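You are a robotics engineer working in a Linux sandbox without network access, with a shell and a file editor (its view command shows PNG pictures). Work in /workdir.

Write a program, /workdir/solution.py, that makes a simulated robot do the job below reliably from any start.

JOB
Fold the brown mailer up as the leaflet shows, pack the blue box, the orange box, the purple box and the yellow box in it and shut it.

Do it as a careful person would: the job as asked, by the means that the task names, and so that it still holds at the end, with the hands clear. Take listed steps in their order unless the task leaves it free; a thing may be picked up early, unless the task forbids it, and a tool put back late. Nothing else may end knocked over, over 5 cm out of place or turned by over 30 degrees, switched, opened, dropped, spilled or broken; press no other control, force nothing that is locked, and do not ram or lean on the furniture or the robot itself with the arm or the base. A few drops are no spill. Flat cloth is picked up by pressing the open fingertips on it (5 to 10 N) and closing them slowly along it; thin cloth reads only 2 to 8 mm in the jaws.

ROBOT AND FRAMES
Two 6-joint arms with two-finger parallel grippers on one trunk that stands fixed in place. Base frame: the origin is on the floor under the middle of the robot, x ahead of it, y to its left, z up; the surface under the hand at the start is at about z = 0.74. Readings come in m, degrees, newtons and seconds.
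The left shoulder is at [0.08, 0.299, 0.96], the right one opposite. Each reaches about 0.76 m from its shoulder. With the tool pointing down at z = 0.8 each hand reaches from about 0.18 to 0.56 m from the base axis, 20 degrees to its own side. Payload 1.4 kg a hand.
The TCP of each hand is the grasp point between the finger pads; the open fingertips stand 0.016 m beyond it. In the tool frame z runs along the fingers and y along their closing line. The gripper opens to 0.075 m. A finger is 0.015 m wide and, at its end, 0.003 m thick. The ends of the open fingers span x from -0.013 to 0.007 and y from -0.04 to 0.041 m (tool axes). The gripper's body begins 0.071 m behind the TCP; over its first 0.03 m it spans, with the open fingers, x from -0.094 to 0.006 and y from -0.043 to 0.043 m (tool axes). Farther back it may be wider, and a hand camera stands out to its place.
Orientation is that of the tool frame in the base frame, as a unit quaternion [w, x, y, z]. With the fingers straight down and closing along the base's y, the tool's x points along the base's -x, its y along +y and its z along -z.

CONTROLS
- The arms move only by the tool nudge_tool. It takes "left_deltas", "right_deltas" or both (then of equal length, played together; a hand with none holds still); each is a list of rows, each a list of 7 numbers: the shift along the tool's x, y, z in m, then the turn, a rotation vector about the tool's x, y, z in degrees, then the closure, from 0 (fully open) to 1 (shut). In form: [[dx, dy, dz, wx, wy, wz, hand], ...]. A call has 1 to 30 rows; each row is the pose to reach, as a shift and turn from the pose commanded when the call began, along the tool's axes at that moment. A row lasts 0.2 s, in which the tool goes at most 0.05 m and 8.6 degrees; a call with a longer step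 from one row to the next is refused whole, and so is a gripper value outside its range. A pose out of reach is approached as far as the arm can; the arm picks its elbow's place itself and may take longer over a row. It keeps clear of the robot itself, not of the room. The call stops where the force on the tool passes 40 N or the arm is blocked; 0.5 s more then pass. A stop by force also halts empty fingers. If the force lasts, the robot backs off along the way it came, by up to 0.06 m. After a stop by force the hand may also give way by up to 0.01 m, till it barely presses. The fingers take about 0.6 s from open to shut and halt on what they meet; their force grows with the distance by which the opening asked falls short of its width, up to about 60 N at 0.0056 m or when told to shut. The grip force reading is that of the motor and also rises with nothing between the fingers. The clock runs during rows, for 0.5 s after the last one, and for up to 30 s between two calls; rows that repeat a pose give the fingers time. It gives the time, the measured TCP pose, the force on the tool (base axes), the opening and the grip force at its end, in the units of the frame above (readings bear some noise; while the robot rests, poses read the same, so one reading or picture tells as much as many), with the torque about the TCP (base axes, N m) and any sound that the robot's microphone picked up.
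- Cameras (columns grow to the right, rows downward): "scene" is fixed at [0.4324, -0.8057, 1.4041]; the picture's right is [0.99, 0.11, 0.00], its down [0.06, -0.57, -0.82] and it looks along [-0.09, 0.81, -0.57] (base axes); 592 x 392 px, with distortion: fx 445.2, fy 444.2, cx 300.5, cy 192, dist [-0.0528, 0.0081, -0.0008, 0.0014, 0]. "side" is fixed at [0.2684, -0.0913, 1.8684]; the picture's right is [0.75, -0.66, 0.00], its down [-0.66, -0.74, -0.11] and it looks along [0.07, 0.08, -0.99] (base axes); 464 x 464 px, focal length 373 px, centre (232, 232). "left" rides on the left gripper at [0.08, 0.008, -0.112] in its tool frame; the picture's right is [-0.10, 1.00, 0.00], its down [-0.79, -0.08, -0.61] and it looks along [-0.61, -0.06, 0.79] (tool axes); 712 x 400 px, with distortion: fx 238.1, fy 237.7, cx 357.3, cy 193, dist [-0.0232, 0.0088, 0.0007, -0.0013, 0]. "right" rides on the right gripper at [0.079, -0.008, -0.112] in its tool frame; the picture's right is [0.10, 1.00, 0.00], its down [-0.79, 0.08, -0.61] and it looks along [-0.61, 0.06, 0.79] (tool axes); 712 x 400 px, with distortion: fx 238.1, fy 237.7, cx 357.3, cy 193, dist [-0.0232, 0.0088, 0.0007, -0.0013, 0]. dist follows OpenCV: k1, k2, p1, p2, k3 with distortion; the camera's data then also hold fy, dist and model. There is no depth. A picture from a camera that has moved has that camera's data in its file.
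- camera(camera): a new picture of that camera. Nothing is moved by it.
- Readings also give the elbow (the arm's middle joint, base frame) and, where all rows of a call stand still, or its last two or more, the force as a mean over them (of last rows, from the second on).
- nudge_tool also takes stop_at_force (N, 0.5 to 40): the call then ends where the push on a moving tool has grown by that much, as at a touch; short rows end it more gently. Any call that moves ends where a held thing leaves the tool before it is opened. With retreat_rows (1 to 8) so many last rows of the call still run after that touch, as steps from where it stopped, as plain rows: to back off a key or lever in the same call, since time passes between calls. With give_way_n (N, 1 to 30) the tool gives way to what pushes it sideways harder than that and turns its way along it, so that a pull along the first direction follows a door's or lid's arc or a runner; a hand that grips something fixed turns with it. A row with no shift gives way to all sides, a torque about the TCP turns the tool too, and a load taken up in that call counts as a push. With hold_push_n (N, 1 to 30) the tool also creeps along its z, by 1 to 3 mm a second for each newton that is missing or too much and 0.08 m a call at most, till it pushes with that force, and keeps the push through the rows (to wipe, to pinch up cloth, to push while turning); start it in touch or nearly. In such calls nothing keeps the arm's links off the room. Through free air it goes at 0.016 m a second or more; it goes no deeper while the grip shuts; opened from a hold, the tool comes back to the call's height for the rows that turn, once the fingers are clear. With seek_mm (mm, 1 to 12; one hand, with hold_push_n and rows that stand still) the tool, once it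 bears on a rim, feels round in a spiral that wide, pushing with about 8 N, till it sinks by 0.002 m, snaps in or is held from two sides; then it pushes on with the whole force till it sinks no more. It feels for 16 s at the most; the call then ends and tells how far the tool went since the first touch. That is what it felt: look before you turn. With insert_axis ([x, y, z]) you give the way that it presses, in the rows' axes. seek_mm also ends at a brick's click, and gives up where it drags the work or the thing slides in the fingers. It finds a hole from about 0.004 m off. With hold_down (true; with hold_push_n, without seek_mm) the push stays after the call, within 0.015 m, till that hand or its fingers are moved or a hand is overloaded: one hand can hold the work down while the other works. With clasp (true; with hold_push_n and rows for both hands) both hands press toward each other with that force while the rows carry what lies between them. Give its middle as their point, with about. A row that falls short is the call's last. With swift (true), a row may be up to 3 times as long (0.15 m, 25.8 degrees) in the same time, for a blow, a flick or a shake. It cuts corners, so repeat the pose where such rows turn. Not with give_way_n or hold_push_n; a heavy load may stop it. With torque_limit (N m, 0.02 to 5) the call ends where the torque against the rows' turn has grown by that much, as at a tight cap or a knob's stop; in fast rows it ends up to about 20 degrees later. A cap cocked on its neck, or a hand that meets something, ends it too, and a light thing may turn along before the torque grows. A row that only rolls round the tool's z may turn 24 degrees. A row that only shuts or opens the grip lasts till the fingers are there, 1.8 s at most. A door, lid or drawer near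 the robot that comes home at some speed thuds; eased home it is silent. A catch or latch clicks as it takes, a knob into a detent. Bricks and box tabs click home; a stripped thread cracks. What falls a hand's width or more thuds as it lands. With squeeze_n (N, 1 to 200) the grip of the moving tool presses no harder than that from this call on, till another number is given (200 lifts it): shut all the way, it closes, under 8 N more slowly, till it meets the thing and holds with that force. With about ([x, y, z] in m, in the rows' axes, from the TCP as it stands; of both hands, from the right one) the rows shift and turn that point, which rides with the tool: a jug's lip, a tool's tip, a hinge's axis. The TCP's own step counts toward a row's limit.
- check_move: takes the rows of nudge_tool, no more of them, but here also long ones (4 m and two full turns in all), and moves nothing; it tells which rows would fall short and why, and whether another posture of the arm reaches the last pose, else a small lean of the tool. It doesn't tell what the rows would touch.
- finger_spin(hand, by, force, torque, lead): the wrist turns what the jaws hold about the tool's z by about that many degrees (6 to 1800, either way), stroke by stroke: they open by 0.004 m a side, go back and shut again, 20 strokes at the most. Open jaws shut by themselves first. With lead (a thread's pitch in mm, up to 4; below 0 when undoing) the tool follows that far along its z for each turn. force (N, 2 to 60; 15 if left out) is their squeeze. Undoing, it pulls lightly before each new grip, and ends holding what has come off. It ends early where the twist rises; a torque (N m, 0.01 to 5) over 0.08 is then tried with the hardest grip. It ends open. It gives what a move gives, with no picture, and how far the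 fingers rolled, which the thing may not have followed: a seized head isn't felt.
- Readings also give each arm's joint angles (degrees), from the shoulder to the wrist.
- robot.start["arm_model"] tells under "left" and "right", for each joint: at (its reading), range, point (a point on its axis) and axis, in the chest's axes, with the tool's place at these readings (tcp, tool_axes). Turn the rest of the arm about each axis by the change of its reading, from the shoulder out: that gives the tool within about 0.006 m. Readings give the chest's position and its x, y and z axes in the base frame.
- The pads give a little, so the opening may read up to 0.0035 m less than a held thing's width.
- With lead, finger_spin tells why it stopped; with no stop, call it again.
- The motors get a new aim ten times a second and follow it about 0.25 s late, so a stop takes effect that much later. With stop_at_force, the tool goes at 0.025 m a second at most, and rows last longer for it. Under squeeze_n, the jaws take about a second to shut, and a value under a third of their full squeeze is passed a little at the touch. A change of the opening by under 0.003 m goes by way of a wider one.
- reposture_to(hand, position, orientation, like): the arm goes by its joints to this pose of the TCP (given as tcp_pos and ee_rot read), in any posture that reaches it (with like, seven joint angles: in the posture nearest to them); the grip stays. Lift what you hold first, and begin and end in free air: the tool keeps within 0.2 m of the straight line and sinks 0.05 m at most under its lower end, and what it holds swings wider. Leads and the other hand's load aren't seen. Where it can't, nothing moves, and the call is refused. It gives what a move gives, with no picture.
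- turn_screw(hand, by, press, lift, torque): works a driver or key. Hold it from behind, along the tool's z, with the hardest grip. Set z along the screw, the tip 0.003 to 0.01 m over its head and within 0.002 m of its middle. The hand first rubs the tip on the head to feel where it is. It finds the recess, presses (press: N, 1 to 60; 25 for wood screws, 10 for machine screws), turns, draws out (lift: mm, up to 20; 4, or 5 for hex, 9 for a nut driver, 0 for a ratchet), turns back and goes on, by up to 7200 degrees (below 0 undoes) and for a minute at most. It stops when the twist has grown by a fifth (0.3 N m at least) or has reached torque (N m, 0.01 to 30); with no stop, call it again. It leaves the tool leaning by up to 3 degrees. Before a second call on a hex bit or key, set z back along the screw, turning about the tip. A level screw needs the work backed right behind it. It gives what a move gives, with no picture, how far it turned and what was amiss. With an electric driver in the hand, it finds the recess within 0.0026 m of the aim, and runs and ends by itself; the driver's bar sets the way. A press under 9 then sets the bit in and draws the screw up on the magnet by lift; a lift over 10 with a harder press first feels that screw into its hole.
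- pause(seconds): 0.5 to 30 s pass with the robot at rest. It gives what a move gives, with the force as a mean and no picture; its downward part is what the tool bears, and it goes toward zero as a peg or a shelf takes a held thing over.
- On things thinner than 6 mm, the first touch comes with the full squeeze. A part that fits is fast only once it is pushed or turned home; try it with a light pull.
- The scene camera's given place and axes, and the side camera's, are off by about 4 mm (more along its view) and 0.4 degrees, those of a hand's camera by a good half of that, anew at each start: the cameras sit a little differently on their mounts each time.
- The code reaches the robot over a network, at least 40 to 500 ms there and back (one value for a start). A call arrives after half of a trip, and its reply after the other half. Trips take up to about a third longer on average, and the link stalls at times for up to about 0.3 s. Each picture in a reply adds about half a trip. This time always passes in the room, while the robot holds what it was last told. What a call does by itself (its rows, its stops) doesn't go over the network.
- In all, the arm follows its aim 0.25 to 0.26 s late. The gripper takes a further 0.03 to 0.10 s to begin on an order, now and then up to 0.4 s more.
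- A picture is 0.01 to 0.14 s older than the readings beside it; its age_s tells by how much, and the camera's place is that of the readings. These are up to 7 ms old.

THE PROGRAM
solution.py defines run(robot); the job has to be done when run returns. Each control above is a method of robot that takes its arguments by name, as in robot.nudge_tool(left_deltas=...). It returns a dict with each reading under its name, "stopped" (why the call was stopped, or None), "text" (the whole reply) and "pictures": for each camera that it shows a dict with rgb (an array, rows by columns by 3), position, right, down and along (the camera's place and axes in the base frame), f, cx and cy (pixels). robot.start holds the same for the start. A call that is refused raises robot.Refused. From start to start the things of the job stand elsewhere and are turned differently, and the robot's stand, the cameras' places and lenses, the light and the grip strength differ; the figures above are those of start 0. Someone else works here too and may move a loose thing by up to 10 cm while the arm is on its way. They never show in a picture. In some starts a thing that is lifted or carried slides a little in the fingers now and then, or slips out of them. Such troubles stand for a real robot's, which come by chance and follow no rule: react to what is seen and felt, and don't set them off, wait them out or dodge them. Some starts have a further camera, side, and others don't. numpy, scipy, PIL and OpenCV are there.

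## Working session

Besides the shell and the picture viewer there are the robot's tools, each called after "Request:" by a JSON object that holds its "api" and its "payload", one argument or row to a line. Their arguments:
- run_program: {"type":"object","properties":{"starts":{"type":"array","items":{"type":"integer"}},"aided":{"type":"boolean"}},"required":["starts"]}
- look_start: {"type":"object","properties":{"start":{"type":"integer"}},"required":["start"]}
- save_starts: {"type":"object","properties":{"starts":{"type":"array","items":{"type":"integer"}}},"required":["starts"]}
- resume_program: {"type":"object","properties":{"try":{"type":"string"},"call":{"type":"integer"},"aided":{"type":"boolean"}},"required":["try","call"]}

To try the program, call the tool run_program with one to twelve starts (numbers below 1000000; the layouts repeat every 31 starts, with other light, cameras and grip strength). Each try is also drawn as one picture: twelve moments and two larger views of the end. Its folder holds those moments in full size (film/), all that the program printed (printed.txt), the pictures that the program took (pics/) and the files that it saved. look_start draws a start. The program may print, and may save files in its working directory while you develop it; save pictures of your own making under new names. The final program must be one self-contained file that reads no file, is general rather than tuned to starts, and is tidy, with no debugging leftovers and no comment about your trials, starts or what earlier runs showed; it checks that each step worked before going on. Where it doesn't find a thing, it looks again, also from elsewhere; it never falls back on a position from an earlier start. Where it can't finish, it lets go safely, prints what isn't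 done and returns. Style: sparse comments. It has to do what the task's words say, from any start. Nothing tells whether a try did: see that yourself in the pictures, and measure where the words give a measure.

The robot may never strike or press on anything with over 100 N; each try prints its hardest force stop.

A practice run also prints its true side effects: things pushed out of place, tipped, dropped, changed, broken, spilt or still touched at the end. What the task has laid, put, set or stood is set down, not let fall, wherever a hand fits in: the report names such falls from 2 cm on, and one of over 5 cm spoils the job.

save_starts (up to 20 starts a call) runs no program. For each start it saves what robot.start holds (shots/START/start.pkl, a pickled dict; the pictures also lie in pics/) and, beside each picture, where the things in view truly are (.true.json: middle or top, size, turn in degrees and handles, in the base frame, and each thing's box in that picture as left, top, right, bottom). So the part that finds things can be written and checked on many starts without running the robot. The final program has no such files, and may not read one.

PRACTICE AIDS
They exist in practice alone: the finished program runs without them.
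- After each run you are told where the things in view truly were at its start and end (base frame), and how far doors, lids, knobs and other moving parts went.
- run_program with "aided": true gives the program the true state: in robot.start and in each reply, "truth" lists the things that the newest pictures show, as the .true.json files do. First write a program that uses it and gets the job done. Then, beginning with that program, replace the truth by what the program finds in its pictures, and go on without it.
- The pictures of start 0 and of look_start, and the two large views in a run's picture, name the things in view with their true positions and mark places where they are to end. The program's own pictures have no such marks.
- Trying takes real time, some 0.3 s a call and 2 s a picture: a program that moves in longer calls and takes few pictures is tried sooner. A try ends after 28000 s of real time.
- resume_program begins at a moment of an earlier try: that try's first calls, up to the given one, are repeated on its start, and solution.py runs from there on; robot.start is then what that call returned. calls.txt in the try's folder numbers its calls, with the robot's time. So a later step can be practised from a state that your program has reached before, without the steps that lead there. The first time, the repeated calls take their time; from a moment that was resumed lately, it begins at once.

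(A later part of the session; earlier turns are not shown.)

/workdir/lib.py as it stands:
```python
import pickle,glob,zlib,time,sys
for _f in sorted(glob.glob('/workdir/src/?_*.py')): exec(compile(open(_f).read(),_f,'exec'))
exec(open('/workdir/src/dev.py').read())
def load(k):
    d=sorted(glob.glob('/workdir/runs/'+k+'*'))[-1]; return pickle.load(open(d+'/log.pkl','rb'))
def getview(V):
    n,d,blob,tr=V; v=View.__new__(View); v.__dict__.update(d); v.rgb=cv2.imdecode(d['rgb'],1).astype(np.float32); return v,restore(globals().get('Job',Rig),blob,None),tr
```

```bash
cd /workdir; cat src/b_chain.py src/c_model.py src/dev.py; cat build.py; cat exp/j3.py exp/common.py; cat all fl
```

```text
# ---------------------------------------------------------------- arm model

TIP = vec(0, 0, 0.016)
SAG = np.radians([0, 0.07, 0.05, 0.41, 0.55, 0])    # gear flex per N m
PLAY = np.radians([0.18, 0, 0, 0, 0.08, 0.08])     # backlash that gravity doesn't take up
DRAG = np.radians([0.25, 0.55, 0.55, 0.45, 0.42, 0.43])    # lag from friction
STIFFNESS = vec(80, 80, 80, 10, 10, 10)
USUAL_LOAD = vec(0, 9, 5, 0.7, 0, 0)


class Chain:
    """Kinematics of one arm up to the middle of its fingertips."""

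    def __init__(self, model, chest, chest_axes):
        C = vec(chest_axes).T
        self.used = [i for i, a in enumerate(model["axis"]) if np.linalg.norm(a) > 0.5]
        self.axis = unit(vec(model["axis"])[self.used] @ C.T)
        self.point = vec(model["point"])[self.used] @ C.T + chest
        self.at = np.radians(model["at"])[self.used]
        self.low, self.high = np.radians(model["range"])[self.used].T
        self.R = Rotation.from_matrix(C @ vec(model["tool_axes"]).T).as_matrix()
        self.tip = C @ vec(model["tcp"]) + chest + self.R @ TIP

    def fk(self, q):
        R, t = np.eye(3), np.zeros(3)
        axes, points = np.empty((6, 3)), np.empty((6, 3))
        for i, angle in enumerate(q - self.at):
            axes[i], points[i] = R @ self.axis[i], R @ self.point[i] + t
            R = R @ expm(self.axis[i] * angle)
            t = points[i] - R @ self.point[i]
        return R @ self.tip + t, R @ self.R, axes, points

    def ik(self, p, R, q, low=None, high=None):
        low, high = (self.low, self.high) if low is None else (low, high)
        q = np.clip(q, low, high)
        for _ in range(40):
            p0, R0, axes, points = self.fk(q)
            miss = np.r_[p - p0, 0.05 * logm(R @ R0.T)]
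            J = np.r_[cross(axes, p0 - points).T, 0.05 * axes.T]
            for _ in range(2):
                step = np.linalg.solve(J.T @ J + 1e-6 * np.eye(6), J.T @ miss)
                J[:, ((q <= low) & (step < 0)) | ((q >= high) & (step > 0))] = 0
            size = abs(step).max()
            if size < 1e-4:
                break
            q = np.clip(q + step * min(1, 0.3 / size), low, high)
        return q, np.linalg.norm(miss)

    def yielding(self, q, push):
        p, _, axes, points = self.fk(q)
        return (cross(axes, p - points) @ push[:3] + axes @ push[3:]) * (1 / STIFFNESS + SAG)

    def load(self, q):
        p, R, axes, at = self.fk(q)
        mass = vec(0, 1.4, 1.0, 0.45, 0.4, 0.7)
        where = vec(at[0], (at[1] + at[2]) / 2, (at[2] + at[3]) / 2, at[4], at[5],
                    p + R @ vec(-0.044, 0, -0.106))
        moment = vec([mass[j:] @ (where[j:] - at[j]) for j in range(6)])
        return 9.8 * (cross(moment, -Z) * axes).sum(1) - USUAL_LOAD


# ---------------------------------------------------------------- mailer model
# The mailer's frame, in mm: x to its right, y toward its lid, z up from the table.

CARD = 3.0
HALF_DEPTH, HALF_WIDTH, HEIGHT, LID = 56.5, 103.2, 55.0, 109.8


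def mirrored(half):
    return half + [(-u, v) for u, v in half[::-1]]


def cut_panels():
    """name: (parent, point of its crease, axis of its crease, outline when flat)"""
    panels = {
        "base": (None, (0, 0), X, mirrored([(103.2, -56.5), (103.2, 56.5)])),
        "front": ("base", (0, -56.5), -X, mirrored(
            [(4, -101), (9, -105), (11, -111.5), (101, -111.5), (101, -56.5)])),
        "back": ("base", (0, 56.5), X, mirrored([(101, 56.5), (101, 111.5)])),
        "lid": ("back", (0, 111.5), X, mirrored([(93, 111.5), (93, 221.3)])),
        "flap": ("lid", (0, 221.3), X, mirrored(
            [(87.5, 221.3), (87.5, 250), (86, 257.5), (82, 263.6), (76, 267.7), (68.5, 269.2)])),
    }
    ear = [(100, 59.3), (149, 59.3), (152, 62.3), (152, 93.7), (127.5, 107.6), (100, 109.3)]
    for s in (-1, 1):
        for name, parent, u, outline in (
                ("front ear", "front", 100, [(u, -v) for u, v in ear[::-1]]),
                ("back ear", "back", 100, ear),
                ("outer", "base", 103.2, [(103.2, -57.5), (158.3, -57.5), (158.3, 57.5), (103.2, 57.5)]),
                ("top", ("outer", s), 158.3, [(158.3, -53.3), (165.2, -53.3), (165.2, 53.3), (158.3, 53.3)]),
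                ("inner", ("top", s), 165.2, [(165.2, -53.3), (218, -50.2), (218, 50.2), (165.2, 53.3)]),
                ("wing", "lid", 91.8, [(91.8, 114), (103, 117), (113, 124), (122, 134), (130, 146),
                                       (138, 160), (138, 197.5), (91.8, 214)])):
            panels[name, s] = (parent, (s * u, 0), -s * Y, [(s * u, v) for u, v in outline][::s])
    return panels


PANELS = cut_panels()
NAMES = list(PANELS)
INDEX = {name: i for i, name in enumerate(NAMES)}
PARENT = [INDEX.get(panel[0], -1) for panel in PANELS.values()]
PIVOT = vec([(*panel[1], CARD / 2) for panel in PANELS.values()]) * MM
AXIS = vec([panel[2] for panel in PANELS.values()])
OUTLINE = [vec(panel[3]) for panel in PANELS.values()]


def carried_by():
    carried = np.eye(len(NAMES), dtype=bool)
    for i in range(1, len(NAMES)):
        carried[i] |= carried[PARENT[i]]
    return carried


def panel_masks():
    masks = np.zeros((len(NAMES), 600, 600), np.uint8)
    for mask, outline in zip(masks, OUTLINE):
        cv2.fillPoly(mask, [np.round((outline + 300) * 8).astype(np.int32)], 1, shift=3)
    return masks.astype(bool)


def edge_points(step=4):
    owner, points, outward = [], [], []
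    for i, outline in enumerate(OUTLINE):
        for a, b in zip(outline, np.roll(outline, -1, 0)):
            count = int(np.linalg.norm(b - a) / step)
            for p in [a + (b - a) * (k + 0.5) / count for k in range(count)]:
                if not (abs(p[0]) > 217 and 16 < abs(p[1]) < 43):
                    owner.append(i)
                    points.append((*p, CARD / 2))
                    outward.append(unit([b[1] - a[1], a[0] - b[0], 0]))
    return np.array(owner), vec(points) * MM, vec(outward)


CARRIED = carried_by()
MASKS = panel_masks()
EDGE_OWNER, EDGE_POINT, EDGE_OUT = edge_points()


class Shape:
    """The panels' places for a pose (x, y, yaw) and crease angles in radians."""

    def __init__(self, pose, angles):
        self.R, self.t = np.empty((len(NAMES), 3, 3)), np.empty((len(NAMES), 3))
        self.R[0], self.t[0] = expm(Z * pose[2]), (pose[0], pose[1], TABLE)
        for i in range(1, len(NAMES)):
            R, t = self.R[PARENT[i]], self.t[PARENT[i]]
            self.R[i] = R @ expm(AXIS[i] * angles[i])
            self.t[i] = t + (R - self.R[i]) @ PIVOT[i]

    def place(self, owner, points):
        return self.direct(owner, points) + self.t[owner]

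    def direct(self, owner, directions):
        return np.einsum("...ij,...j->...i", self.R[owner], directions)

    def corners(self, i):
        return self.place(i, np.c_[OUTLINE[i], np.full(len(OUTLINE[i]), CARD / 2)] * MM)

    def cast(self, origin, rays, panels=slice(None)):
        """Distance along each ray to each panel; infinite where it misses."""
        o = np.einsum("kji,kj->ki", self.R[panels], origin - self.t[panels])[:, None]
        d = rays @ self.R[panels]
        reach = (CARD / 2 * MM - o[..., 2]) / (d[..., 2] + 1e-12)
        uv = np.clip((o[..., :2] + reach[..., None] * d[..., :2]) / MM + 300.5, 0, 599).astype(int)
        hit = MASKS[np.arange(len(NAMES))[panels, None], uv[..., 1], uv[..., 0]]
        return np.where(hit & (reach > 0), reach, np.inf)


import pickle, time, base64, traceback, zlib
np.set_printoptions(precision=1, suppress=True, linewidth=220)
SHORT = {'front wall':'F','back wall':'B','lid':'L','tuck flap':'T'}
for _s in ('left','right'):
    for _a,_b in (('front ear','fe'),('back ear','be'),('outer wall','o'),('wall top','t'),('inner wall','i'),('lid wing','w')): SHORT[_s+' '+_a]=_s[0]+_b
KNOWN=('time_s','tcp_pos','ee_rot','contact_force','wrist_torque','finger_gap','finger_force','joint angles','elbow','chest','joints allow')
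FING={}; BIAS=vec(.0025,-.0018,0)
class Dev:
    def __init__(s, robot):
        s.r=robot; s.start=robot.start; s.Refused=robot.Refused; s.n=0; s.log=[]; s.marks={}; s.rig=None; s.out=open('dev.txt','w'); s.truth=robot.start.get('truth',[]); s.views=[]; s.t0=time.time(); s.T={}; s.m0=99; s.A0={}; s.keep=s.out
        s.take(robot.start)
    def take(s,r):
        s.truth=r.get('truth',[])
        for t in s.truth: s.T[t['name']]=t
        s.A={SHORT[t['name'][13:]]:t['now'] for t in s.truth if 'now' in t}
        M=s.T.get('brown mailer')
        if M and M['tilt']<4:
            ev=turn(Z,M['yaw'])[:,1]
            for t in s.truth:
                k=SHORT.get(t['name'][13:],'')
                if k[1:] in('fe','be','w'):
                    a=vec(t['axis'])*(1 if k[0]=='l' else -1); g=np.degrees(np.arctan2(a[2],a@ev))
                    s.A.setdefault({'fe':'F','be':'B','w':'BL'}[k[1:]],((-g if k[1]=='f' else g)+60)%360-60)
    def say(s,*a): print(' '.join(map(str,a)).replace('-0 ','0 ').replace('-0)','0)'),file=s.out,flush=True)
    def tr(s):
        ch={k:v for k,v in sorted(s.A.items()) if abs(v-s.A0.get(k,0))>1.5}; s.A0.update(ch); o=' '.join('%s%.0f'%kv for kv in ch.items())
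        for t in s.truth:
            if t['name']=='brown mailer' and s.rig is not None:
                m=np.r_[s.rig.local(vec(t["centre"])+BIAS),wrap(t['yaw']-np.degrees(s.rig.belief['pose'][2]))]
                if abs(m-getattr(s,'m0',99)).max()>1.6: s.m0=m; o='M(%.0f %.0f %.0f y%.0f)%s '%(*m,' tilt%s'%t['tilt'] if t.get('tilt') else '')+o
        return o
    def __getattr__(s,name):
        f=getattr(s.r,name)
        def call(**kw):
            r=f(**kw); s.n+=1; s.take(r); known()
            s.log.append((s.n,name,kw,{k:v for k,v in r.items() if k!='pictures'},{k:(a.sent,a.aim) for k,a in s.rig.arm.items()},s.rig.belief.x.copy()))
            if name=='nudge_tool':
                o='%d'%s.n
                for k,a in s.rig.arm.items():
                    a.read(r)
                    if a.name+'_deltas' in kw:
                        P=a.pose(); k2=FING.get(k,0)*-k; g=s.rig.local(a.goal.p+k2*a.goal.R[:,1]*a.goal.gap/2*MM); p=s.rig.local(P.p+k2*P.R[:,1]*P.gap/2*MM); F=s.rig.local(a.force*MM)-s.rig.local(0*X)
                        o+=' %s(%.0f %.0f %.1f)e(%.0f %.0f %.0f)F(%.0f %.0f %.0f)g%.0f'%(a.name[0].upper(),*p,*(p-g),*F,a.gap)
                o+=''.join(' MISS%.0f'%(a.miss*1000) for a in s.rig.arm.values() if a.name+'_deltas' in kw and a.miss>.002)
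                ex=[l for l in r['text'].split('\n') if not any(k in l.split(':')[0] for k in KNOWN+('mean force',))]
                s.say(o,s.tr(),*ex)
            return r
        return call
    def mark(s,name):
        s.marks[name]=(s.n,dump(s.rig)); s.say('== mark',name,s.n,'real %.0f'%(time.time()-s.t0))
def plain(o):
    if isinstance(o,(Belief,Chain,Arm,Pose)): return ('@'+type(o).__name__,plain({k:v for k,v in o.__dict__.items() if not(isinstance(o,Arm) and k in('belief','chain'))}))
    if isinstance(o,dict): return {k:plain(v) for k,v in o.items()}
    return o
def unplain(o):
    if isinstance(o,tuple) and o and isinstance(o[0],str) and o[0][0]=='@':
        c=globals()[o[0][1:]]; x=c.__new__(c); x.__dict__.update(unplain(o[1])); return x
    if isinstance(o,dict): return {k:unplain(v) for k,v in o.items()}
    return o
def dump(rig): return zlib.compress(pickle.dumps(plain({k:v for k,v in rig.__dict__.items() if k not in('robot','heard')})))
def restore(cls,blob,robot):
    rig=cls.__new__(cls); rig.__dict__.update(unplain(pickle.loads(zlib.decompress(blob)))); rig.robot=robot; rig.heard=''
    for a in rig.arm.values(): a.belief=rig.belief; a.chain=rig.belief.chains[a.name]
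    return rig
def nm(n): return {'front':'F','back':'B','lid':'L','flap':'T'}.get(n,n) if isinstance(n,str) else 'lr'[n[1]>0]+''.join(w[0] for w in n[0].split())
def est(B): return ' '.join('%s%.0f(%.0f)'%(nm(n),B.angle(n),B.spread(n)) for n in NAMES if abs(B.angle(n))>1)
_view=Rig.view
def view(self,name,picture=None):
    v=_view(self,name,picture); d=dict(v.__dict__); d['rgb']=cv2.imencode('.png',v.rgb.astype(np.uint8))[1]
    D.views.append((D.n,d,dump(self),D.truth)); D.say('   pic#%d'%(len(D.views)-1),v.name,D.tr()); return v
Rig.view=view
_at=Rig.at
def at(self,s,u,v,w,camera,lean=0,tilt=0,gap=0,finger=0,push=(0,0,0)):
    FING[s]=finger; return _at(self,s,u,v,w,camera,lean,tilt,gap,finger,push)
Rig.at=at
def dev_run(robot,cls,body,state=None):
    global D
    D=Dev(robot)
    if state:
        D.n,D.rig=min([(n,restore(cls,b,D)) for n,b in pickle.loads(base64.b64decode(state))],key=lambda t:sum(abs(a.q-np.radians(robot.start[a.name+'_joint angles'])[a.chain.used]).sum() for a in t[1].arm.values()))
    else: D.rig=cls(D)
    try: body(D.rig)
    except Exception as e: D.out=D.keep; D.say('EXC',repr(e),[(f.name,f.lineno) for f in traceback.extract_tb(e.__traceback__)][1:])
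    D.mark('end'); pickle.dump((D.log,D.marks,D.views),open('log.pkl','wb'))
KN={}
def known():
    for k,v in D.A.items(): KN[k]=v
def instrument(*names):
    def wrapm(n):
        f=getattr(Job,n)
        def g(self,*a,**k):
            out=D.out; D.out=D.full; print('--',n,*a,file=D.full)
            try: res=f(self,*a,**k)
            finally:
                D.out=D.keep; ch={k:v for k,v in sorted(KN.items()) if abs(v-LASTA.get(k,0))>2 and k!='BL'}; LASTA.update(ch)
                if n!='observe': D.say(D.n,n,*[x*1000 if isinstance(x,np.ndarray) else '%.0f'%x if isinstance(x,float) else x for x in a if not isinstance(x,dict)],merr(self) if n!='park' else '',' '.join('%s%.0f'%kv for kv in ch.items()))
            if n=='observe': D.say('  %d obs#%d %.2f'%(D.n,len(D.views)-1,self.agreement),merr(self),' '.join('%s%+.0f'%(nm(p),self.belief.angle(p)-KN.get(nm(p),0)) for p in NAMES[1:] if abs(self.belief.angle(p)-KN.get(nm(p),0))>5)); D.marks[str(D.n)]=(D.n,dump(self))
            D.out=out; return res
        setattr(Job,n,g)
    D.full=open('full.txt','a'); globals()['LASTA']={}
    for n in names: wrapm(n)
def merr(r):
    t=D.T.get('brown mailer')
    return 'M(%.0f %.0f %.0f)'%(*r.local(vec(t['centre']))[:2],wrap(t['yaw']-np.degrees(r.belief['pose'][2]))) if t else ''
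def berr(r):
    return ' '.join('%s(%.0f %.0f %.0f)'%(k[0],*(b[:2]-D.T[k+' box']['centre'][:2])*1000,wrap(b[2]-D.T[k+' box']['yaw'],180)) for k,b in r.boxes.items() if k+' box' in D.T)
import sys,glob,pickle,base64
exp=sys.argv[1]
src=''.join(open(f).read() for f in sorted(glob.glob('src/?_*.py')))
if exp=='final':
    open('solution.py','w').write(src.rstrip()+'\n');sys.exit()
state=None
if len(sys.argv)>2:
    ms=[]
    for p,k in zip(sys.argv[2::2],sys.argv[3::2]):
      for d in glob.glob('runs/'+p+('' if 'start' in p else '*')):
        m=pickle.load(open(d+'/log.pkl','rb'))[1].get(k)
        if m: ms.append(m); print(d,'call',m[0])
    state=base64.b64encode(pickle.dumps(ms)).decode()
src+=open('src/dev.py').read()+open('exp/common.py').read()+open(f'exp/{exp}.py').read()+f'\ndef run(robot):\n    dev_run(robot,globals().get("Job",Rig),body,{state!r})\n'
compile(src,'solution.py','exec');open('solution.py','w').write(src)
STOP="raise_walls"
STAGES=['survey','make_room','square_blank','make_handles','raise_walls','fold_ears','roll_sides','fold_lid','pack','shut']
def body(r):
    instrument('survey','park','drag','rake','raise_inner','observe','break_walls','lift_lid','fold_back','ease_lid','carry','fold_front','fold_ear','square_walls','raise_outer','roll_side','press_side','fold_wing','fold_flap','lower_lid','tuck_flap','press_lid')
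    for n in STAGES[getattr(r,'stage',0):]:
        if not hasattr(r,n): continue
        D.out=D.full; getattr(r,n)(); D.out=D.keep; r.stage=STAGES.index(n)+1; D.mark(n)
        if n==STOP: break
def mv(s,*p,**k):
    D.rig.go(s,*p,**k)
def mv2(f,**k):
    D.rig.both(f,**k)
def calib(r):
    if D.n: return
    B=r.belief
    V=[r.view(n,p) for n,p in r.robot.start['pictures'].items()]
    B.x[:3]=locate_blank([v for v in V if v.name in r.fixed])[0]
    for v in V: B.absorb(v)
    for a in [(130,-20,120,-80,0,10),(110,20,70,0,25),(110,30,80,45,18,-18),(90,0,50,-80,10,42),(130,20,60,-45,30)]:
        r.move({s:[r.at(s,*a)] for s in(-1,1)}); D.say(r.look(-1),r.look(1))
    D.say([np.degrees(B[h,'zero']) for h in HANDS],[B[h,'mount']*1000 for h in HANDS])
    D.mark('calib')
def now(n): return D.T['brown mailer '+n]['now'] if D.T else 0
def mute(): D.keep=D.out; D.out=open('full.txt','a')
def loud(*a): print(*a,file=getattr(D,'keep',None),flush=True)
def pin(r,s,u,v,N=18,cam=0,lean=35,gap=65):
    h=lambda w,N=0: r.at(s,u,v,w,cam,lean,0,gap,push=(0,0,-N))
    mv(s,h(40),h(12)); mv(s,h(3),h(6,N),step=4)
def unpin(r,s,up=40):
    g=r.arm[s].goal; mv(s,g.shifted(0*Z),g.shifted(up*MM*Z),step=15)
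def fix(r,o=(.0025,-.0018)):
    if D.T: t=D.T['brown mailer']; r.belief.x[:3]=t['centre'][0]+o[0],t['centre'][1]+o[1],np.radians(t["yaw"]-.2)
def snap(r,name,*who):
    r.move({s:[r.hover(s)] for s in who or(-1,1)}); mute()
    for n in(-1,1,'scene'): r.view(n)
    D.out=D.keep; D.mark(name)
def full():
    D.m0=99; return D.tr()+' '.join('%s%.0f'%kv for kv in sorted(getattr(D,'A0',{}).items()) if abs(kv[1]-LAST.get(kv[0],0))>2 and not LAST.update([kv]))
LAST={}
def boxed(r):
    E=r.belief.expect
    for n in NAMES[1:]:
        if n not in('lid','flap') and n[0]!='wing': E(n,90,2)
def q(f,*a,**k): mute(); f(*a,**k); D.out=D.keep; D.A0={}; D.m0=99; D.say(f.__name__,*a,D.tr())
#!/bin/bash
p=$(ls -d runs/* | tail -1 | cut -c1-8); for d in ${p}*; do echo "### $d"; grep -v '^   pic\|^[0-9]* [LR](\|^== mark' $d/dev.txt | tail -${1:-100} | cut -c1-${2:-170}; done; date +%T
#!/bin/bash
# fl run from to
d=$(ls -d runs/${1}* | tail -1); awk -v a=$2 -v b=$3 '$1+0>=a && $1+0<=b' $d/full.txt | cut -c1-${4:-170}
```

```bash
cd /workdir; cat src/d_vision.py
```

```text
# ---------------------------------------------------------------- seeing

HANDS = ("left", "right")
CAMERAS = HANDS + ("scene", "side")


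class View:
    """A picture and where its camera really stood."""

    def __init__(self, name, picture, q=None, slack=None):
        self.name, self.q, self.slack = name, q, slack
        self.rgb = np.asarray(picture["rgb"], np.float32)
        self.told_at = vec(picture["position"])
        axes = vec([picture[k] for k in ("right", "down", "along")]).T
        self.told_R = Rotation.from_matrix(axes).as_matrix()
        self.at, self.R = self.told_at, self.told_R
        self.focal = vec(picture["f"], picture.get("fy", picture["f"]))
        self.centre = vec(picture["cx"], picture["cy"]) - 0.5
        self.dist = vec(picture.get("dist", np.zeros(5)))

    def project(self, points):
        c = (points - self.at) @ self.R
        x, y = np.moveaxis(c[..., :2] / np.maximum(c[..., 2:], 0.01), -1, 0)
        k1, k2, p1, p2, k3 = self.dist
        r = np.minimum(x * x + y * y, 4)
        gain = 1 + r * (k1 + r * (k2 + r * k3))
        return np.stack([x * gain + 2 * p1 * x * y + p2 * (r + 2 * x * x),
                         y * gain + 2 * p2 * x * y + p1 * (r + 2 * y * y)], -1) * self.focal + self.centre

    def shows(self, points, margin=4):
        px = self.project(points)
        size = vec(self.rgb.shape[1::-1])
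        return ((points - self.at) @ self.R[:, 2] > 0.02) & ((px > margin) & (px < size - 1 - margin)).all(-1)

    def colours(self, px):
        px = np.clip(px, -9, 2000).astype(np.float32)
        return cv2.remap(self.rgb, px[..., 0], px[..., 1], cv2.INTER_LINEAR)

    def rays(self, px):
        flat = cv2.undistortPoints(((px - self.centre) / self.focal).reshape(-1, 1, 2), np.eye(3), self.dist)[:, 0]
        return unit(np.c_[flat, np.ones(len(flat))]) @ self.R.T

    def at_height(self, px, z):
        ray = self.rays(px)[0]
        return self.at + ray * (z - self.at[2]) / min(ray[2], -1e-3)

    def hsv(self):
        return np.moveaxis(cv2.cvtColor(cv2.GaussianBlur(self.rgb, (0, 0), 0.7) / 255, cv2.COLOR_RGB2HSV), -1, 0)

    def silhouette(self, shape, panels=range(len(NAMES))):
        mask = np.zeros(self.rgb.shape[:2], np.uint8)
        for i in panels:
            cv2.fillPoly(mask, [np.round(self.project(shape.corners(i))).astype(np.int32)], 1)
        return mask


def warmth(rgb):
    """Above zero on card, well below on the green table, about zero on grey."""
    r, g, b = np.moveaxis(rgb, -1, 0)
    return (r - 0.6 * g - 0.4 * b) / (r + g + 20)


class Belief:
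    """Gaussian estimate of the mailer's pose and creases and of the errors of arms and cameras."""

    def __init__(self, chains):
        self.chains, self.part = chains, {}
        sigma = []
        blocks = [("pose", [0.02, 0.02, 0.1]), ("angles", [1e-4] * len(NAMES))]
        for name in CAMERAS:
            blocks.append(((name, "bloom"), [0.5]))
            if name in HANDS:
                blocks += [((name, "zero"), np.radians([0.8, 0.8, 0.8, 2, 2, 3])),
                           ((name, "jitter"), np.radians([0.12, 0.08, 0.08, 0.15, 0.15, 0.15])),
                           ((name, "sag"), 0.5 * SAG + 1e-7),
                           ((name, "base"), [0.002] * 3), ((name, "tool"), [0.0015] * 3),
                           ((name, "mount"), [0.0025, 0.0015, 0.003] + [0.004] * 3)]
            else:
                blocks.append(((name, "mount"), [0.005] * 3 + [0.007] * 3))
        for key, values in blocks:
            self.part[key] = np.arange(len(sigma), len(sigma) + len(values))
            sigma += list(values)
        self.prior = vec(sigma)
        self.x, self.P = np.zeros(len(sigma)), np.diag(self.prior ** 2)

    def __getitem__(self, key):
        return self.x[self.part[key]]

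    def reset(self, index, value, sigma):
        self.x[index] = value
        self.P[index, :] = 0
        self.P[:, index] = 0
        self.P[index, index] = np.square(sigma)

    def expect(self, name, degrees, spread):
        self.reset(self.part["angles"][INDEX[name]], np.radians(degrees), np.radians(spread))

    def loosen(self, mm, degrees):
        index = self.part["pose"]
        self.P[index, index] += np.square([mm * MM, mm * MM, np.radians(degrees)])

    def angle(self, name):
        return np.degrees(self["angles"][INDEX[name]])

    def spread(self, name):
        i = self.part["angles"][INDEX[name]]
        return np.degrees(np.sqrt(self.P[i, i]))

    def shape(self):
        return Shape(self["pose"], self["angles"])

    def joint_error(self, hand, q):
        return self[hand, "zero"] + (SAG + self[hand, "sag"]) * self.chains[hand].load(q)

    def offset(self, hand, R):
        return self[hand, "base"] + R @ self[hand, "tool"]

    def correct(self, residual, sigma):
        """Kalman update that draws a function of the estimate toward zero."""
        x, error, J = self.x, residual(), []
        for step in np.eye(len(x)) * 1e-6:
            self.x = x + step
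            J.append((residual() - error) / 1e-6)
        J = vec(J).T
        S = J @ self.P @ J.T + np.diag(np.square(sigma))
        gain = self.P @ J.T @ np.linalg.inv(S) * (error @ np.linalg.solve(S, error) < 25)
        self.x, self.P = x - gain @ error, self.P - gain @ S @ gain.T

    def see_fingers(self, views, gaps):
        """Calibrates a hand's camera by where its pictures show the open fingertips."""
        view = views[0]
        chain = self.chains[view.name]

        def tips(gap):
            self.seat(view)
            p, R = chain.fk(self.true_joints(view))[:2]
            return view.project(vec([(7, k * (gap / 2 + 1.6), 0) for k in (-1, 1)]) * MM @ R.T + p
                                + self.offset(view.name, R)) + [0, 2.2]
        seen = tips(OPEN) + np.median([find_tips(v, tips(gap)) - tips(gap) for v, gap in zip(views, gaps)], 0)
        self.correct(lambda: (tips(OPEN) - seen).ravel(), [0.35, 1.2] * 2)

    def true_joints(self, view):
        return view.q + self.joint_error(view.name, view.q) - PLAY * view.slack + self[view.name, "jitter"]

    def seat(self, view):
        """Puts the view's camera in its estimated place; gives the twists that each unknown adds."""
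        mount = self[view.name, "mount"]
        spin, slide = np.zeros((2, len(self.x), 3))
        R = np.eye(3)
        if view.name in HANDS:
            chain = self.chains[view.name]
            p0, R0 = chain.fk(view.q)[:2]
            p, R, axes, points = chain.fk(self.true_joints(view))
            view.at = p + self.offset(view.name, R) + R @ (R0.T @ (view.told_at - p0) + mount[:3])
            slide[self.part[view.name, "base"]], slide[self.part[view.name, "tool"]] = np.eye(3), R.T
            view.R = R @ expm(mount[3:]) @ R0.T @ view.told_R
            for key, gain in (((view.name, "jitter"), 1), ((view.name, "zero"), 1),
                              ((view.name, "sag"), chain.load(view.q)[:, None])):
                spin[self.part[key]], slide[self.part[key]] = gain * axes, gain * cross(points, axes)
        else:
            view.at, view.R = view.told_at + mount[:3], expm(mount[3:]) @ view.told_R
        index = self.part[view.name, "mount"]
        slide[index[:3]], spin[index[3:]], slide[index[3:]] = R.T, R.T, cross(view.at, R.T)
        return spin, slide

    def contours(self, view, shape):
        """Points of the panels' edges that stand against the background."""
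        owner = EDGE_OWNER
        points, outward = shape.place(owner, EDGE_POINT), shape.direct(owner, EDGE_OUT)
        normal = shape.R[owner][:, :, 2]
        across = unit(cross(cross(normal, outward), points - view.at))
        across *= np.sign((across * outward).sum(1))[:, None]
        reach = np.linalg.norm(points - view.at, axis=1)
        seen = shape.cast(view.at, unit(points - view.at)).min(0) > reach - 0.004
        points = points + normal * (CARD / 2 * MM * np.sign((normal * across).sum(1)))[:, None]
        beside = points + across * (0.001 + 3 * reach / view.focal[0])[:, None]
        free = np.isinf(shape.cast(view.at, unit(beside - view.at)).min(0))
        keep = seen & free & view.shows(points)
        return owner[keep], points[keep], across[keep]

    def linearise(self, view):
        spin, slide = self.seat(view)
        shape = self.shape()
        owner, points, across = self.contours(view, shape)
        px = view.project(points)
        flow = np.stack([view.project(points + 1e-4 * axis) - px for axis in (X, Y, Z)], -1) / 1e-4
        along = unit(np.einsum("nij,nj->ni", flow, cross(across, points - view.at)))
        normal = along[:, ::-1] * [1, -1]
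        gradient = np.einsum("ni,nij->nj", normal, flow)
        flip = np.sign((gradient * across).sum(1))[:, None]
        normal, gradient = normal * flip, gradient * flip
        moment = cross(points, gradient)
        J = -(moment @ spin.T + gradient @ slide.T)
        J[:, self.part["pose"]] = np.c_[gradient[:, :2], cross(points - shape.t[0], gradient)[:, 2]]
        every = np.arange(len(NAMES))
        axes, pivots = shape.direct(every, AXIS), shape.place(every, PIVOT)
        J[:, self.part["angles"]] = (moment @ axes.T + gradient @ cross(pivots, axes).T) * CARRIED[owner]
        J[:, self.part[view.name, "bloom"]] = 1
        return px + normal * self[view.name, "bloom"], normal, J

    def measure(self, view, root, shrink):
        px, normal, J = self.linearise(view)
        K = J @ root
        window = np.clip(3 * shrink * np.linalg.norm(K, axis=1), 2.5, 40)
        return (K, window, *find_edges(view, px, normal, window)) if len(px) else None

    def absorb(self, views):
        """Fits the estimate to pictures of one moment; gives the share of the visible outline that agrees."""
        for hand in HANDS:
            self.reset(self.part[hand, "jitter"], 0, self.prior[self.part[hand, "jitter"]])
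        x0, root = self.x.copy(), np.linalg.cholesky(self.P)
        z = np.zeros(len(x0))
        for shrink in (1, 0.7, 0.45, 0.25, 0.12, 0.05, 0, 0):
            parts = [part for part in (self.measure(view, root, shrink) for view in views) if part]
            if not parts:
                self.x = x0
                return 0
            K, window, offset, found, visible = map(np.concatenate, zip(*parts))
            target, scale = offset + K @ z, 0.25 * window
            for _ in range(4):
                weight = found / (1 + ((target - K @ z) / scale) ** 2) / (1 + scale) ** 2
                H = np.eye(len(z)) + K.T @ (K * weight[:, None])
                z = np.linalg.solve(H, K.T @ (weight * target))
            self.x = x0 + root @ z
        self.P = root @ np.linalg.solve(H, root.T)
        self.P = (self.P + self.P.T) / 2
        for view in views:
            self.seat(view)
        return (found & visible & (abs(target - K @ z) < 1.2)).sum() / (visible.sum() + 20)


def find_edges(view, px, normal, window):
    """Offsets along the normals to where card gives way to the table."""
    half = np.ceil(window.max()) + 4
    s = np.arange(-half, half + 0.1, 0.5)
    w = warmth(view.colours(px[:, None] + normal[:, None] * s[:, None]))
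    inside, outside, s = w[:, :-12], w[:, 12:], s[6:-6]
    drop = (w[:, 4:-8] - w[:, 8:-4]) * (inside > 0.03) * (outside < -0.04) * (inside - outside > 0.12)
    score = drop * np.exp(-0.7 * (s / window[:, None]) ** 2) * (abs(s) <= window[:, None])
    best, rows = score.argmax(1), np.arange(len(px))
    near = w[rows[:, None], best[:, None] + np.arange(13)]
    share = np.clip((near - near[:, -1:]) / (near[:, :1] - near[:, -1:] + 1e-9), 0, 1)
    visible = (abs(inside[:, len(s) // 2]) > 0.04) & (abs(outside[:, len(s) // 2]) > 0.04)
    return s[best] + 0.5 * share.sum(1) - 3.25, score.max(1) > 0.03, visible


class Silhouette:
    """Rays that met card or table, for finding a pose or a crease's angle without a good guess."""

    def __init__(self, views, belief):
        self.belief, self.bundles = belief, []
        for view in views:
            step = 5 if view.name in HANDS else 3
            px = np.stack(np.meshgrid(*[np.arange(2, size, step) for size in view.rgb.shape[1::-1]]), -1)
            w, rays = warmth(view.colours(px)).ravel(), view.rays(px)
            ground = view.at + rays * (TABLE - view.at[2]) / np.minimum(rays[:, 2:], -0.01)
            vote = 1.0 * ((w > 0.05) & (ground[:, 0] > 0.2)) - (w < -0.04)
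            near = np.linalg.norm(cross(belief.shape().t[0] - view.at, rays), axis=1) < 0.3
            self.bundles.append((view.at, rays[near & (vote != 0)], vote[near & (vote != 0)]))

    def score(self, pose, angles, bundles=None, panels=slice(None)):
        shape = Shape(pose, angles)
        return sum(np.isfinite(shape.cast(at, rays, panels)).any(0) @ vote for at, rays, vote in bundles or self.bundles)

    def relocate(self):
        pose, angles = self.belief["pose"], self.belief["angles"]
        sparse = [(at, rays[::5], vote[::5]) for at, rays, vote in self.bundles]
        for size in (1, -0.4):
            simplex = np.r_[[pose], pose + size * np.diag([0.05, 0.05, 0.3])]
            pose = minimize(lambda x: -self.score(x, angles, sparse), pose, method="Nelder-Mead",
                            options=dict(initial_simplex=simplex, maxfev=80)).x
        self.belief.reset(self.belief.part["pose"], pose, [0.008, 0.008, 0.06])

    def gauge(self, name):
        """Takes the angle that fits the pictures best; among equals, the one nearest to the expected."""
        i, pose, angles, shape = INDEX[name], self.belief["pose"], self.belief["angles"], self.belief.shape()
        moving, free = CARRIED[:, i], []
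        for at, rays, vote in self.bundles:
            keep = np.isinf(shape.cast(at, rays, ~moving)).all(0)
            free.append((at, rays[keep], vote[keep]))
        expected = self.belief.angle(name)

        def merit(degrees):
            angles[i] = np.radians(degrees)
            return self.score(pose, angles, free, moving) - 0.4 * abs(degrees - expected)
        self.belief.expect(name, max(np.arange(expected % 5 - 60, 125, 5), key=merit), 5)


def find_tips(view, guesses):
    """The topmost dark points near the guessed pixels."""
    tips, steps = [], np.arange(-14, 14.1, 0.25)
    for guess in guesses:
        px = np.stack(np.meshgrid(steps, steps), -1) + guess
        light = view.colours(px).max(-1)
        dark = light <= (np.percentile(light, 4) + np.median(light)) / 2
        _, labels, stats, _ = cv2.connectedComponentsWithStats(np.uint8(dark))
        finger = px[labels == 1 + stats[1:, 4].argmax()]
        top = finger[:, 1].min()
        tips.append((finger[finger[:, 1] < top + 3, 0].mean(), top))
    return vec(tips)


def locate_blank(views):
    """Rough pose of the flat blank, by matching its outline to the table seen from above."""
    cell = 0.006
    x, y = np.meshgrid(np.arange(-0.15, 1.0, cell), np.arange(-0.7, 0.7, cell))
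    ground = np.stack([x, y, np.full_like(x, TABLE)], -1)
    evidence = np.zeros(x.shape, np.float32)
    for view in views:
        w = warmth(view.colours(view.project(ground))) * view.shows(ground)
        evidence += (w > 0.04) * 1.0 - (w < -0.04)
    best = (-np.inf, None)
    for yaw in range(0, 360, 4):
        blank = np.zeros((105, 105), np.uint8)
        for outline in OUTLINE:
            corners = outline @ turn(Z, yaw)[:2, :2].T * MM / cell + 52
            cv2.fillPoly(blank, [np.round(corners * 8).astype(np.int32)], 1, shift=3)
        ring = cv2.dilate(blank, np.ones((9, 9))) - blank
        template = (blank / blank.sum() - ring / ring.sum()).astype(np.float32)
        _, score, _, (i, j) = cv2.minMaxLoc(cv2.matchTemplate(evidence, template, cv2.TM_CCORR))
        if score > best[0]:
            best = (score, vec(x[j + 52, i + 52], y[j + 52, i + 52], np.radians(wrap(yaw))))
    return best[1], best[0] / len(views)


def find_leaflet(views):
    """Points on the table that the white leaflet hides from the robot."""
    x, y = np.meshgrid(np.arange(0.52, 0.85, 0.004), np.arange(-0.4, 0.4, 0.004))
    ground = np.stack([x, y, np.full_like(x, TABLE)], -1)
    votes = np.zeros(x.shape)
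    for view in views:
        rgb = view.colours(view.project(ground))
        dim, bright = rgb.min(-1), rgb.max(-1)
        votes += view.shows(ground) * (1.0 * (dim > np.maximum(0.8 * bright, 125)) - (dim < 0.75 * bright - 5))
    return ground[cv2.morphologyEx(np.uint8(votes > 1), cv2.MORPH_OPEN, np.ones((3, 3))) > 0]


# name: size in mm, range of hue, least saturation
BOXES = {"orange": ((62, 28, 28), (10, 43), 0.33), "purple": ((62, 28, 28), (245, 325), 0.17),
         "blue": ((96, 35, 35), (197, 240), 0.33), "yellow": ((58, 22, 22), (43, 68), 0.45)}
CUBE = vec([(i, j, k) for i in (-1, 1) for j in (-1, 1) for k in (-1, 1)]) / 2


class Paint:
    """Where a picture shows one box's colour and where it shows the table."""

    def __init__(self, view, name, ignored=None):
        size, (low, high), least = BOXES[name]
        hue, saturation, value = view.hsv()
        self.view, self.corners = view, CUBE * size * MM
        self.mask = (low < hue) & (hue < high) & (saturation > least) & (saturation * value > 0.09)
        if ignored is not None:
            self.mask &= cv2.dilate(view.silhouette(ignored), np.ones((5, 5))) == 0
        table = (110 < hue) & (hue < 186) & (saturation > 0.2)
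        self.sums = [np.pad(np.cumsum(mask, 1), ((1, 1), (1, 0))).astype(float) for mask in (self.mask, table)]

    def areas(self, centre, R, margin=0.0):
        """Pixels of colour, of table and of anything inside the outline of a box that lies so."""
        corners = (self.corners + margin * np.sign(self.corners)) @ R.T + centre
        hull = cv2.convexHull(self.view.project(corners).astype(np.float32))[:, 0]
        sides = np.roll(hull, -1, 0) - hull
        px = hull[:, None] + sides[:, None] * np.arange(0.025, 1, 0.05)[:, None]
        counts = [map_coordinates(sums, [px[..., 1] + 1, px[..., 0] + 0.5], order=1, mode="nearest").mean(1)
                  @ sides[:, 1] for sums in self.sums]
        return vec(*counts, cv2.contourArea(hull))

    def blobs(self, z):
        _, _, stats, middles = cv2.connectedComponentsWithStats(
            cv2.morphologyEx(np.uint8(self.mask), cv2.MORPH_CLOSE, np.ones((5, 5))))
        return [self.view.at_height(middle, z) for middle, area in zip(middles[1:], stats[1:, 4]) if area > 25]


def fit_box(paints, lie, start, steps):
    """The parameters of lie(), which gives a centre and axes, that cover most colour and least table."""
    def loss(x):
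        return sum(paint.areas(*lie(x)) @ (-1, 1, 0.1) for paint in paints)
    return minimize(loss, start, method="Nelder-Mead",
                    options=dict(initial_simplex=np.r_[[start], start + np.diag(steps)], maxfev=140)).x


def find_box(name, views, mailer):
    """A box's x, y and yaw on the table, or None."""
    paints = [Paint(view, name, mailer if name in ("orange", "yellow") else None) for view in views]
    z = TABLE + BOXES[name][0][2] / 2 * MM

    def lie(x):
        return vec(x[0], x[1], z), turn(Z, x[2])

    def merit(x):
        merits = []
        for paint in paints:
            if paint.view.shows(lie(x)[0]):
                inner = paint.areas(*lie(x))
                ring = paint.areas(*lie(x), 0.012) - inner
                inner, ring = inner / inner[2], ring / ring[2]
                merits.append((inner[0] - inner[1] - 2 * ring[0]) * min(1, 1.6 * ring[1]))
        return sum(merits)

    spots = [vec(p[0], p[1], 0) for paint in paints for p in paint.blobs(z) if 0.1 < p[0] < 0.85 and abs(p[1]) < 0.7]
    starts = [max((spot + yaw * Z for yaw in range(0, 180, 30)), key=merit) for spot in spots]
    fits = [fit_box(paints, lie, start, (0.008, 0.008, 15)) for start in sorted(starts, key=merit)[-4:]]
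    best = max(fits, key=merit, default=None)
    return best if fits and merit(best) > 0.3 else None
```

```bash
cd /workdir; ls runs | tail -20; ./all 30; tail -40 runs/079_start14/full.txt | cut -c1-200; cat dry.py; cat exp/d1.py
```

```text
071_start16
072_start16
073_start16
074_start16
075_start14
075_start16
075_start20
075_start28
075_start30
075_start4
076_start16
077_start14
077_start20
077_start28
077_start4
078_start14
078_start20
078_start28
078_start4
079_start14
### runs/079_start14
112 raise_inner 1 M(1 0 0) ri3 rt3
EXC Failed('stopped in row 7 (right hand): the force on the tool passed its limit at 40 N (the readings are from after the stop); the commanded pose is now the measured o
06:33:43
-- raise_inner 1
103 R(229 -1 70.1)e(-1 -1 0)F(0 -2 2)g32 M(2 3 2 y0) 
104 L(42 -1 15.1)e(2 -1 1)F(0 0 2)g0 
105 L(44 -1 7.1)e(4 -1 1)F(1 0 8)g0 
106 L(43 -1 7.5)e(3 -1 1)F(2 0 18)g0 
107 R(226 0 12.2)e(-1 0 0)F(1 0 2)g40 
108 R(219 -3 1.7)e(1 -3 0)F(6 -2 6)g41 
109 R(210 -3 30.6)e(0 -3 -2)F(9 -1 1)g41 ri15 rt15
110 R(226 -4 8.1)e(0 -4 -3)F(-2 2 0)g40 ri3 rt3
111 R(225 -8 1.6)e(7 -8 0)F(7 -4 6)g40 
112 R(229 -2 6.0)e(13 -2 4)F(0 2 0)g40  stops so far: 1, the hardest at 40 N stopped in row 7 (right hand): the force on the tool passed its limit at 40 N (the readings are from after the stop); the c
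"""dry.py exp [x y yaw] : kinematic dry run of exp body"""
from lib import *
from scipy.spatial import cKDTree
import io
def cyl(a,b,r,n=10,d=.012):
    a,b=vec(a),vec(b);z=unit(b-a);x=unit(np.cross(z,[.3,.5,.81]));y=np.cross(z,x);t=np.linspace(0,2*np.pi,n,endpoint=False)
    ring=np.outer(np.cos(t),x)+np.outer(np.sin(t),y)
    return np.vstack([a+(b-a)*k+r*ring for k in np.linspace(0,1,int(np.linalg.norm(b-a)/d)+2)]+[a+.5*r*ring,b+.5*r*ring])
def hand_pts(gap,s):
    F=[]
    for d in np.arange(0,78,4.):
        lo=-8-.66*d; th=3+.25*d
        for x in np.linspace(lo,7,int((7-lo)/5)+1):
            for k in(-1,1): F+=[(x,k*gap/2,-d),(x,k*(gap/2+th),-d)]
    Bd=[(x,y,z) for x in np.linspace(-94,6,11) for y in np.linspace(-43,43,9) for z in(-87,-101)]
    o=np.vstack([vec(Bd)*MM,cyl((-.044,0,-.1),(-.044,0,-.21),.03),cyl((-.02,0,-.128),(.088,-s*.008,-.128),.013,6,.008)])
    return vec(F)*MM,o
def arm_pts(ch,q,gap,s):
    p,R,ax,pt=ch.fk(q);F,H=hand_pts(gap,s)
    A=np.vstack([cyl(pt[4]+.01*ax[4],pt[4]-.06*ax[4],.031),cyl(pt[3]-.035*ax[3],pt[3]+.035*ax[3],.033),cyl(pt[3],pt[4]-.03*ax[4],.03),cyl(pt[2],pt[3],.033),cyl(pt[2]-.04*ax[2],pt[2]+.04*ax[2],.04)])
    return F@R.T+p,H@R.T+p,A,cyl(pt[1],pt[2],.035)
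def boxd(P,lo,hi): return np.linalg.norm(np.maximum(0,np.maximum(vec(lo)-P,P-vec(hi))),axis=1).min()
import os; VERB=os.environ.get('F')
CO,_v,_u=np.nonzero(MASKS[:,::3,::3]); CP=np.c_[_u*3-300,_v*3-300,0*_u+1.5]*MM
class Fake:
    Refused=RuntimeError
    def __init__(s,n=16):
        s.start=pickle.load(open(f'shots/{n}/start.pkl','rb')); s.rep=dict(s.start); s.n=0; s.T={}; s.A=__import__('collections').defaultdict(lambda:90); s.frames=[]; s.quiet=False; s.out=s.keep=None
    def say(s,*a):
        if not s.quiet: print(*a)
    def mark(s,n): s.say('== mark',n)
    def tr(s): return ''
    def pause(s,**k): return s.rep
    def nudge_tool(s,**kw):
        s.n+=1; r=s.rig; bad=[]; arms={}
        for k,a in r.arm.items():
            rows=kw.get(a.name+'_deltas')
            if rows:
                d=np.diff(np.vstack([np.zeros(7),rows]),axis=0)
                Rs=[np.eye(3)]+[expm(np.radians(w[3:6])) for w in rows]
                if np.linalg.norm(d[:,:3],axis=1).max()>.05 or max(np.linalg.norm(logm(u.T@v)) for u,v in zip(Rs,Rs[1:]))>.15: bad.append('LONGROW')
                m=max(a.trace,key=lambda t:t[1])
                if m[1]>.001: bad.append('%s MISS %.0f q%s'%(a.name,m[1]*1000,np.degrees(m[0]).round()))
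                lim=min(min((t[0]-a.chain.low).min(),(a.chain.high-t[0]).min()) for t in a.trace)
                if lim<.06 and m[1]<=.001: bad.append('%s LIMIT'%a.name)
                ld=np.degrees(a.chain.yielding(a.aim,a.goal.push))
                ld=abs(np.degrees(a.lead(a.goal.push))).max()/(abs(ld).max()+1e-9)
                if 0<ld<.93: bad.append('LEAD%.2f'%ld)
                arms[k]=a.trace; a.trace=[]
                s.rep[a.name+'_joint angles']=np.insert(np.degrees(a.aim),2,0); s.rep[a.name+'_finger_gap']=a.goal.gap*MM
        n=max(map(len,arms.values())); da=dc=dt=9; fr_=0; touch={}; tree=cKDTree(r.belief.shape().place(CO,CP))
        for i in sorted(set(list(range(0,n,3))+[n-1])):
            P={k:arm_pts(a.chain,*( (arms[k][i][0],arms[k][i][2]) if k in arms else (a.sent,a.goal.gap)),k) for k,a in r.arm.items()}
            da=min(da,cKDTree(np.vstack(P[1])).query(np.vstack(P[-1]),distance_upper_bound=.06)[0].min())
            for k in arms:
                dc=min(dc,boxd(np.vstack(P[k][:3]),(-.08,-.44,.80),(.168,.44,.85))); P[k]=arm_pts(r.arm[k].chain,arms[k][i][3],arms[k][i][2],k)
                for j,lim in((0,.003),(1,.012),(2,.015)):
                    d,ix=tree.query(P[k][j],distance_upper_bound=lim)
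                    for o in set(CO[ix[d<lim]]):
                        if j or VERB: key='LR'[k>0]+'fha'[j]+':'+nm(NAMES[o]); touch[key]=min(touch.get(key,9),d[d<lim][CO[ix[d<lim]]==o].min())
                A_=np.vstack(P[k][:3]); fr_=max(fr_,(A_[:,0]-(A_[:,2]-TABLE)*.55).max())
                dt=min(dt,np.vstack(P[k][1:3])[:,2].min()-TABLE)
        if da<.035: bad.append('arms %.0f'%(da*1000))
        if dc<.035: bad.append('chest %.0f'%(dc*1000))
        if fr_>float(os.environ.get('FAR',9)): bad.append('far %.0f'%(fr_*1000))
        if dt<.015: bad.append('table %.0f'%(dt*1000))
        bad+=['%s %.0f'%(k,v*1000) for k,v in touch.items()]
        s.frames.append((P,r.belief.x.copy()))
        if bad:
            fr=[f for f in traceback.extract_stack() if f.name not in('move','mv','mv2','nudge_tool','go','both')][-1]
            s.warn=getattr(s,'warn',0)+1
            if s.warn<40: print(s.n,'%s:%d'%(fr.name,fr.lineno),*bad)
        s.rep.update(text='',stopped=None); return s.rep
def _rows(self,poses,f=Arm.rows):
    self.trace=[];sv=self.solve
    def solve(pose,seed):
        q,m=sv(pose,seed); self.trace.append((q+self.chain.yielding(q,pose.push),m,pose.gap,q)); return q,m
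    self.solve=solve; o=f(self,poses); del self.solve; return o
Arm.rows=_rows
def draw(r,calls,out='v/a.png'):
    from mont import mont
    ims=[]
    for c in calls:
        P,x=r.robot.frames[c-1]; r.belief.x=x; sh=r.belief.shape()
        L=lambda p:(p-vec(*x[:2],TABLE))@expm(Z*x[2])/MM
        for i,j,oy in((0,1,270),(0,2,370),(1,2,370)):
            im=np.full((400,500,3),255,np.uint8); px=lambda p:np.round(L(p)[:,[i,j]]*[1,-1]+[250,oy]).astype(np.int32)
            for k,col in((-1,(200,100,0)),(1,(0,0,200))):
                for u,v in px(np.vstack(P[k])): cv2.circle(im,(int(u),int(v)),1,col,-1)
            for n,o in enumerate(OUTLINE): cv2.polylines(im,[px(sh.place(n,np.c_[o,0*o[:,0]+1.5]*MM))],True,(0,120,0),1,cv2.LINE_AA)
            cv2.putText(im,str(c),(3,14),0,.5,(0,0,0)); ims.append(im)
    mont(ims,3,.8,out)
def make(x=.38,y=0,yaw=-90):
    global D
    D=Fake(); r=D.rig=globals().get('Job',Rig)(D); r.belief.x[:3]=(x,y,np.radians(yaw))
    r.look=lambda *a,**k:200; r.view=lambda *a:None
    for s,a in r.arm.items():
        a.q=a.solve(r.at(s,170,0,100,-45,20),a.q)[0]; D.rep[a.name+'_joint angles']=np.insert(np.degrees(a.q),2,0); a.adopt()
    return r
if __name__=='__main__':
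    for f in('common',sys.argv[1]): exec(compile(open(f'exp/{f}.py').read(),f,'exec'))
    calib=loud=lambda *a:0
    r=make(*map(float,sys.argv[2:5])); body(r); print(D.n,'calls')
    if sys.argv[5:]: draw(r,list(map(int,sys.argv[5:])))
def body(r):
    r.views=lambda *a:[]
    for n in ['make_handles','raise_walls','fold_ears','roll_sides','fold_lid','shut']:
        f=r.roll_side
        def rs(s): Job.roll_side(r,s); r.heard='click click'
        r.roll_side=rs; D.warn=0
        getattr(r,n)(); D.mark(n)
```

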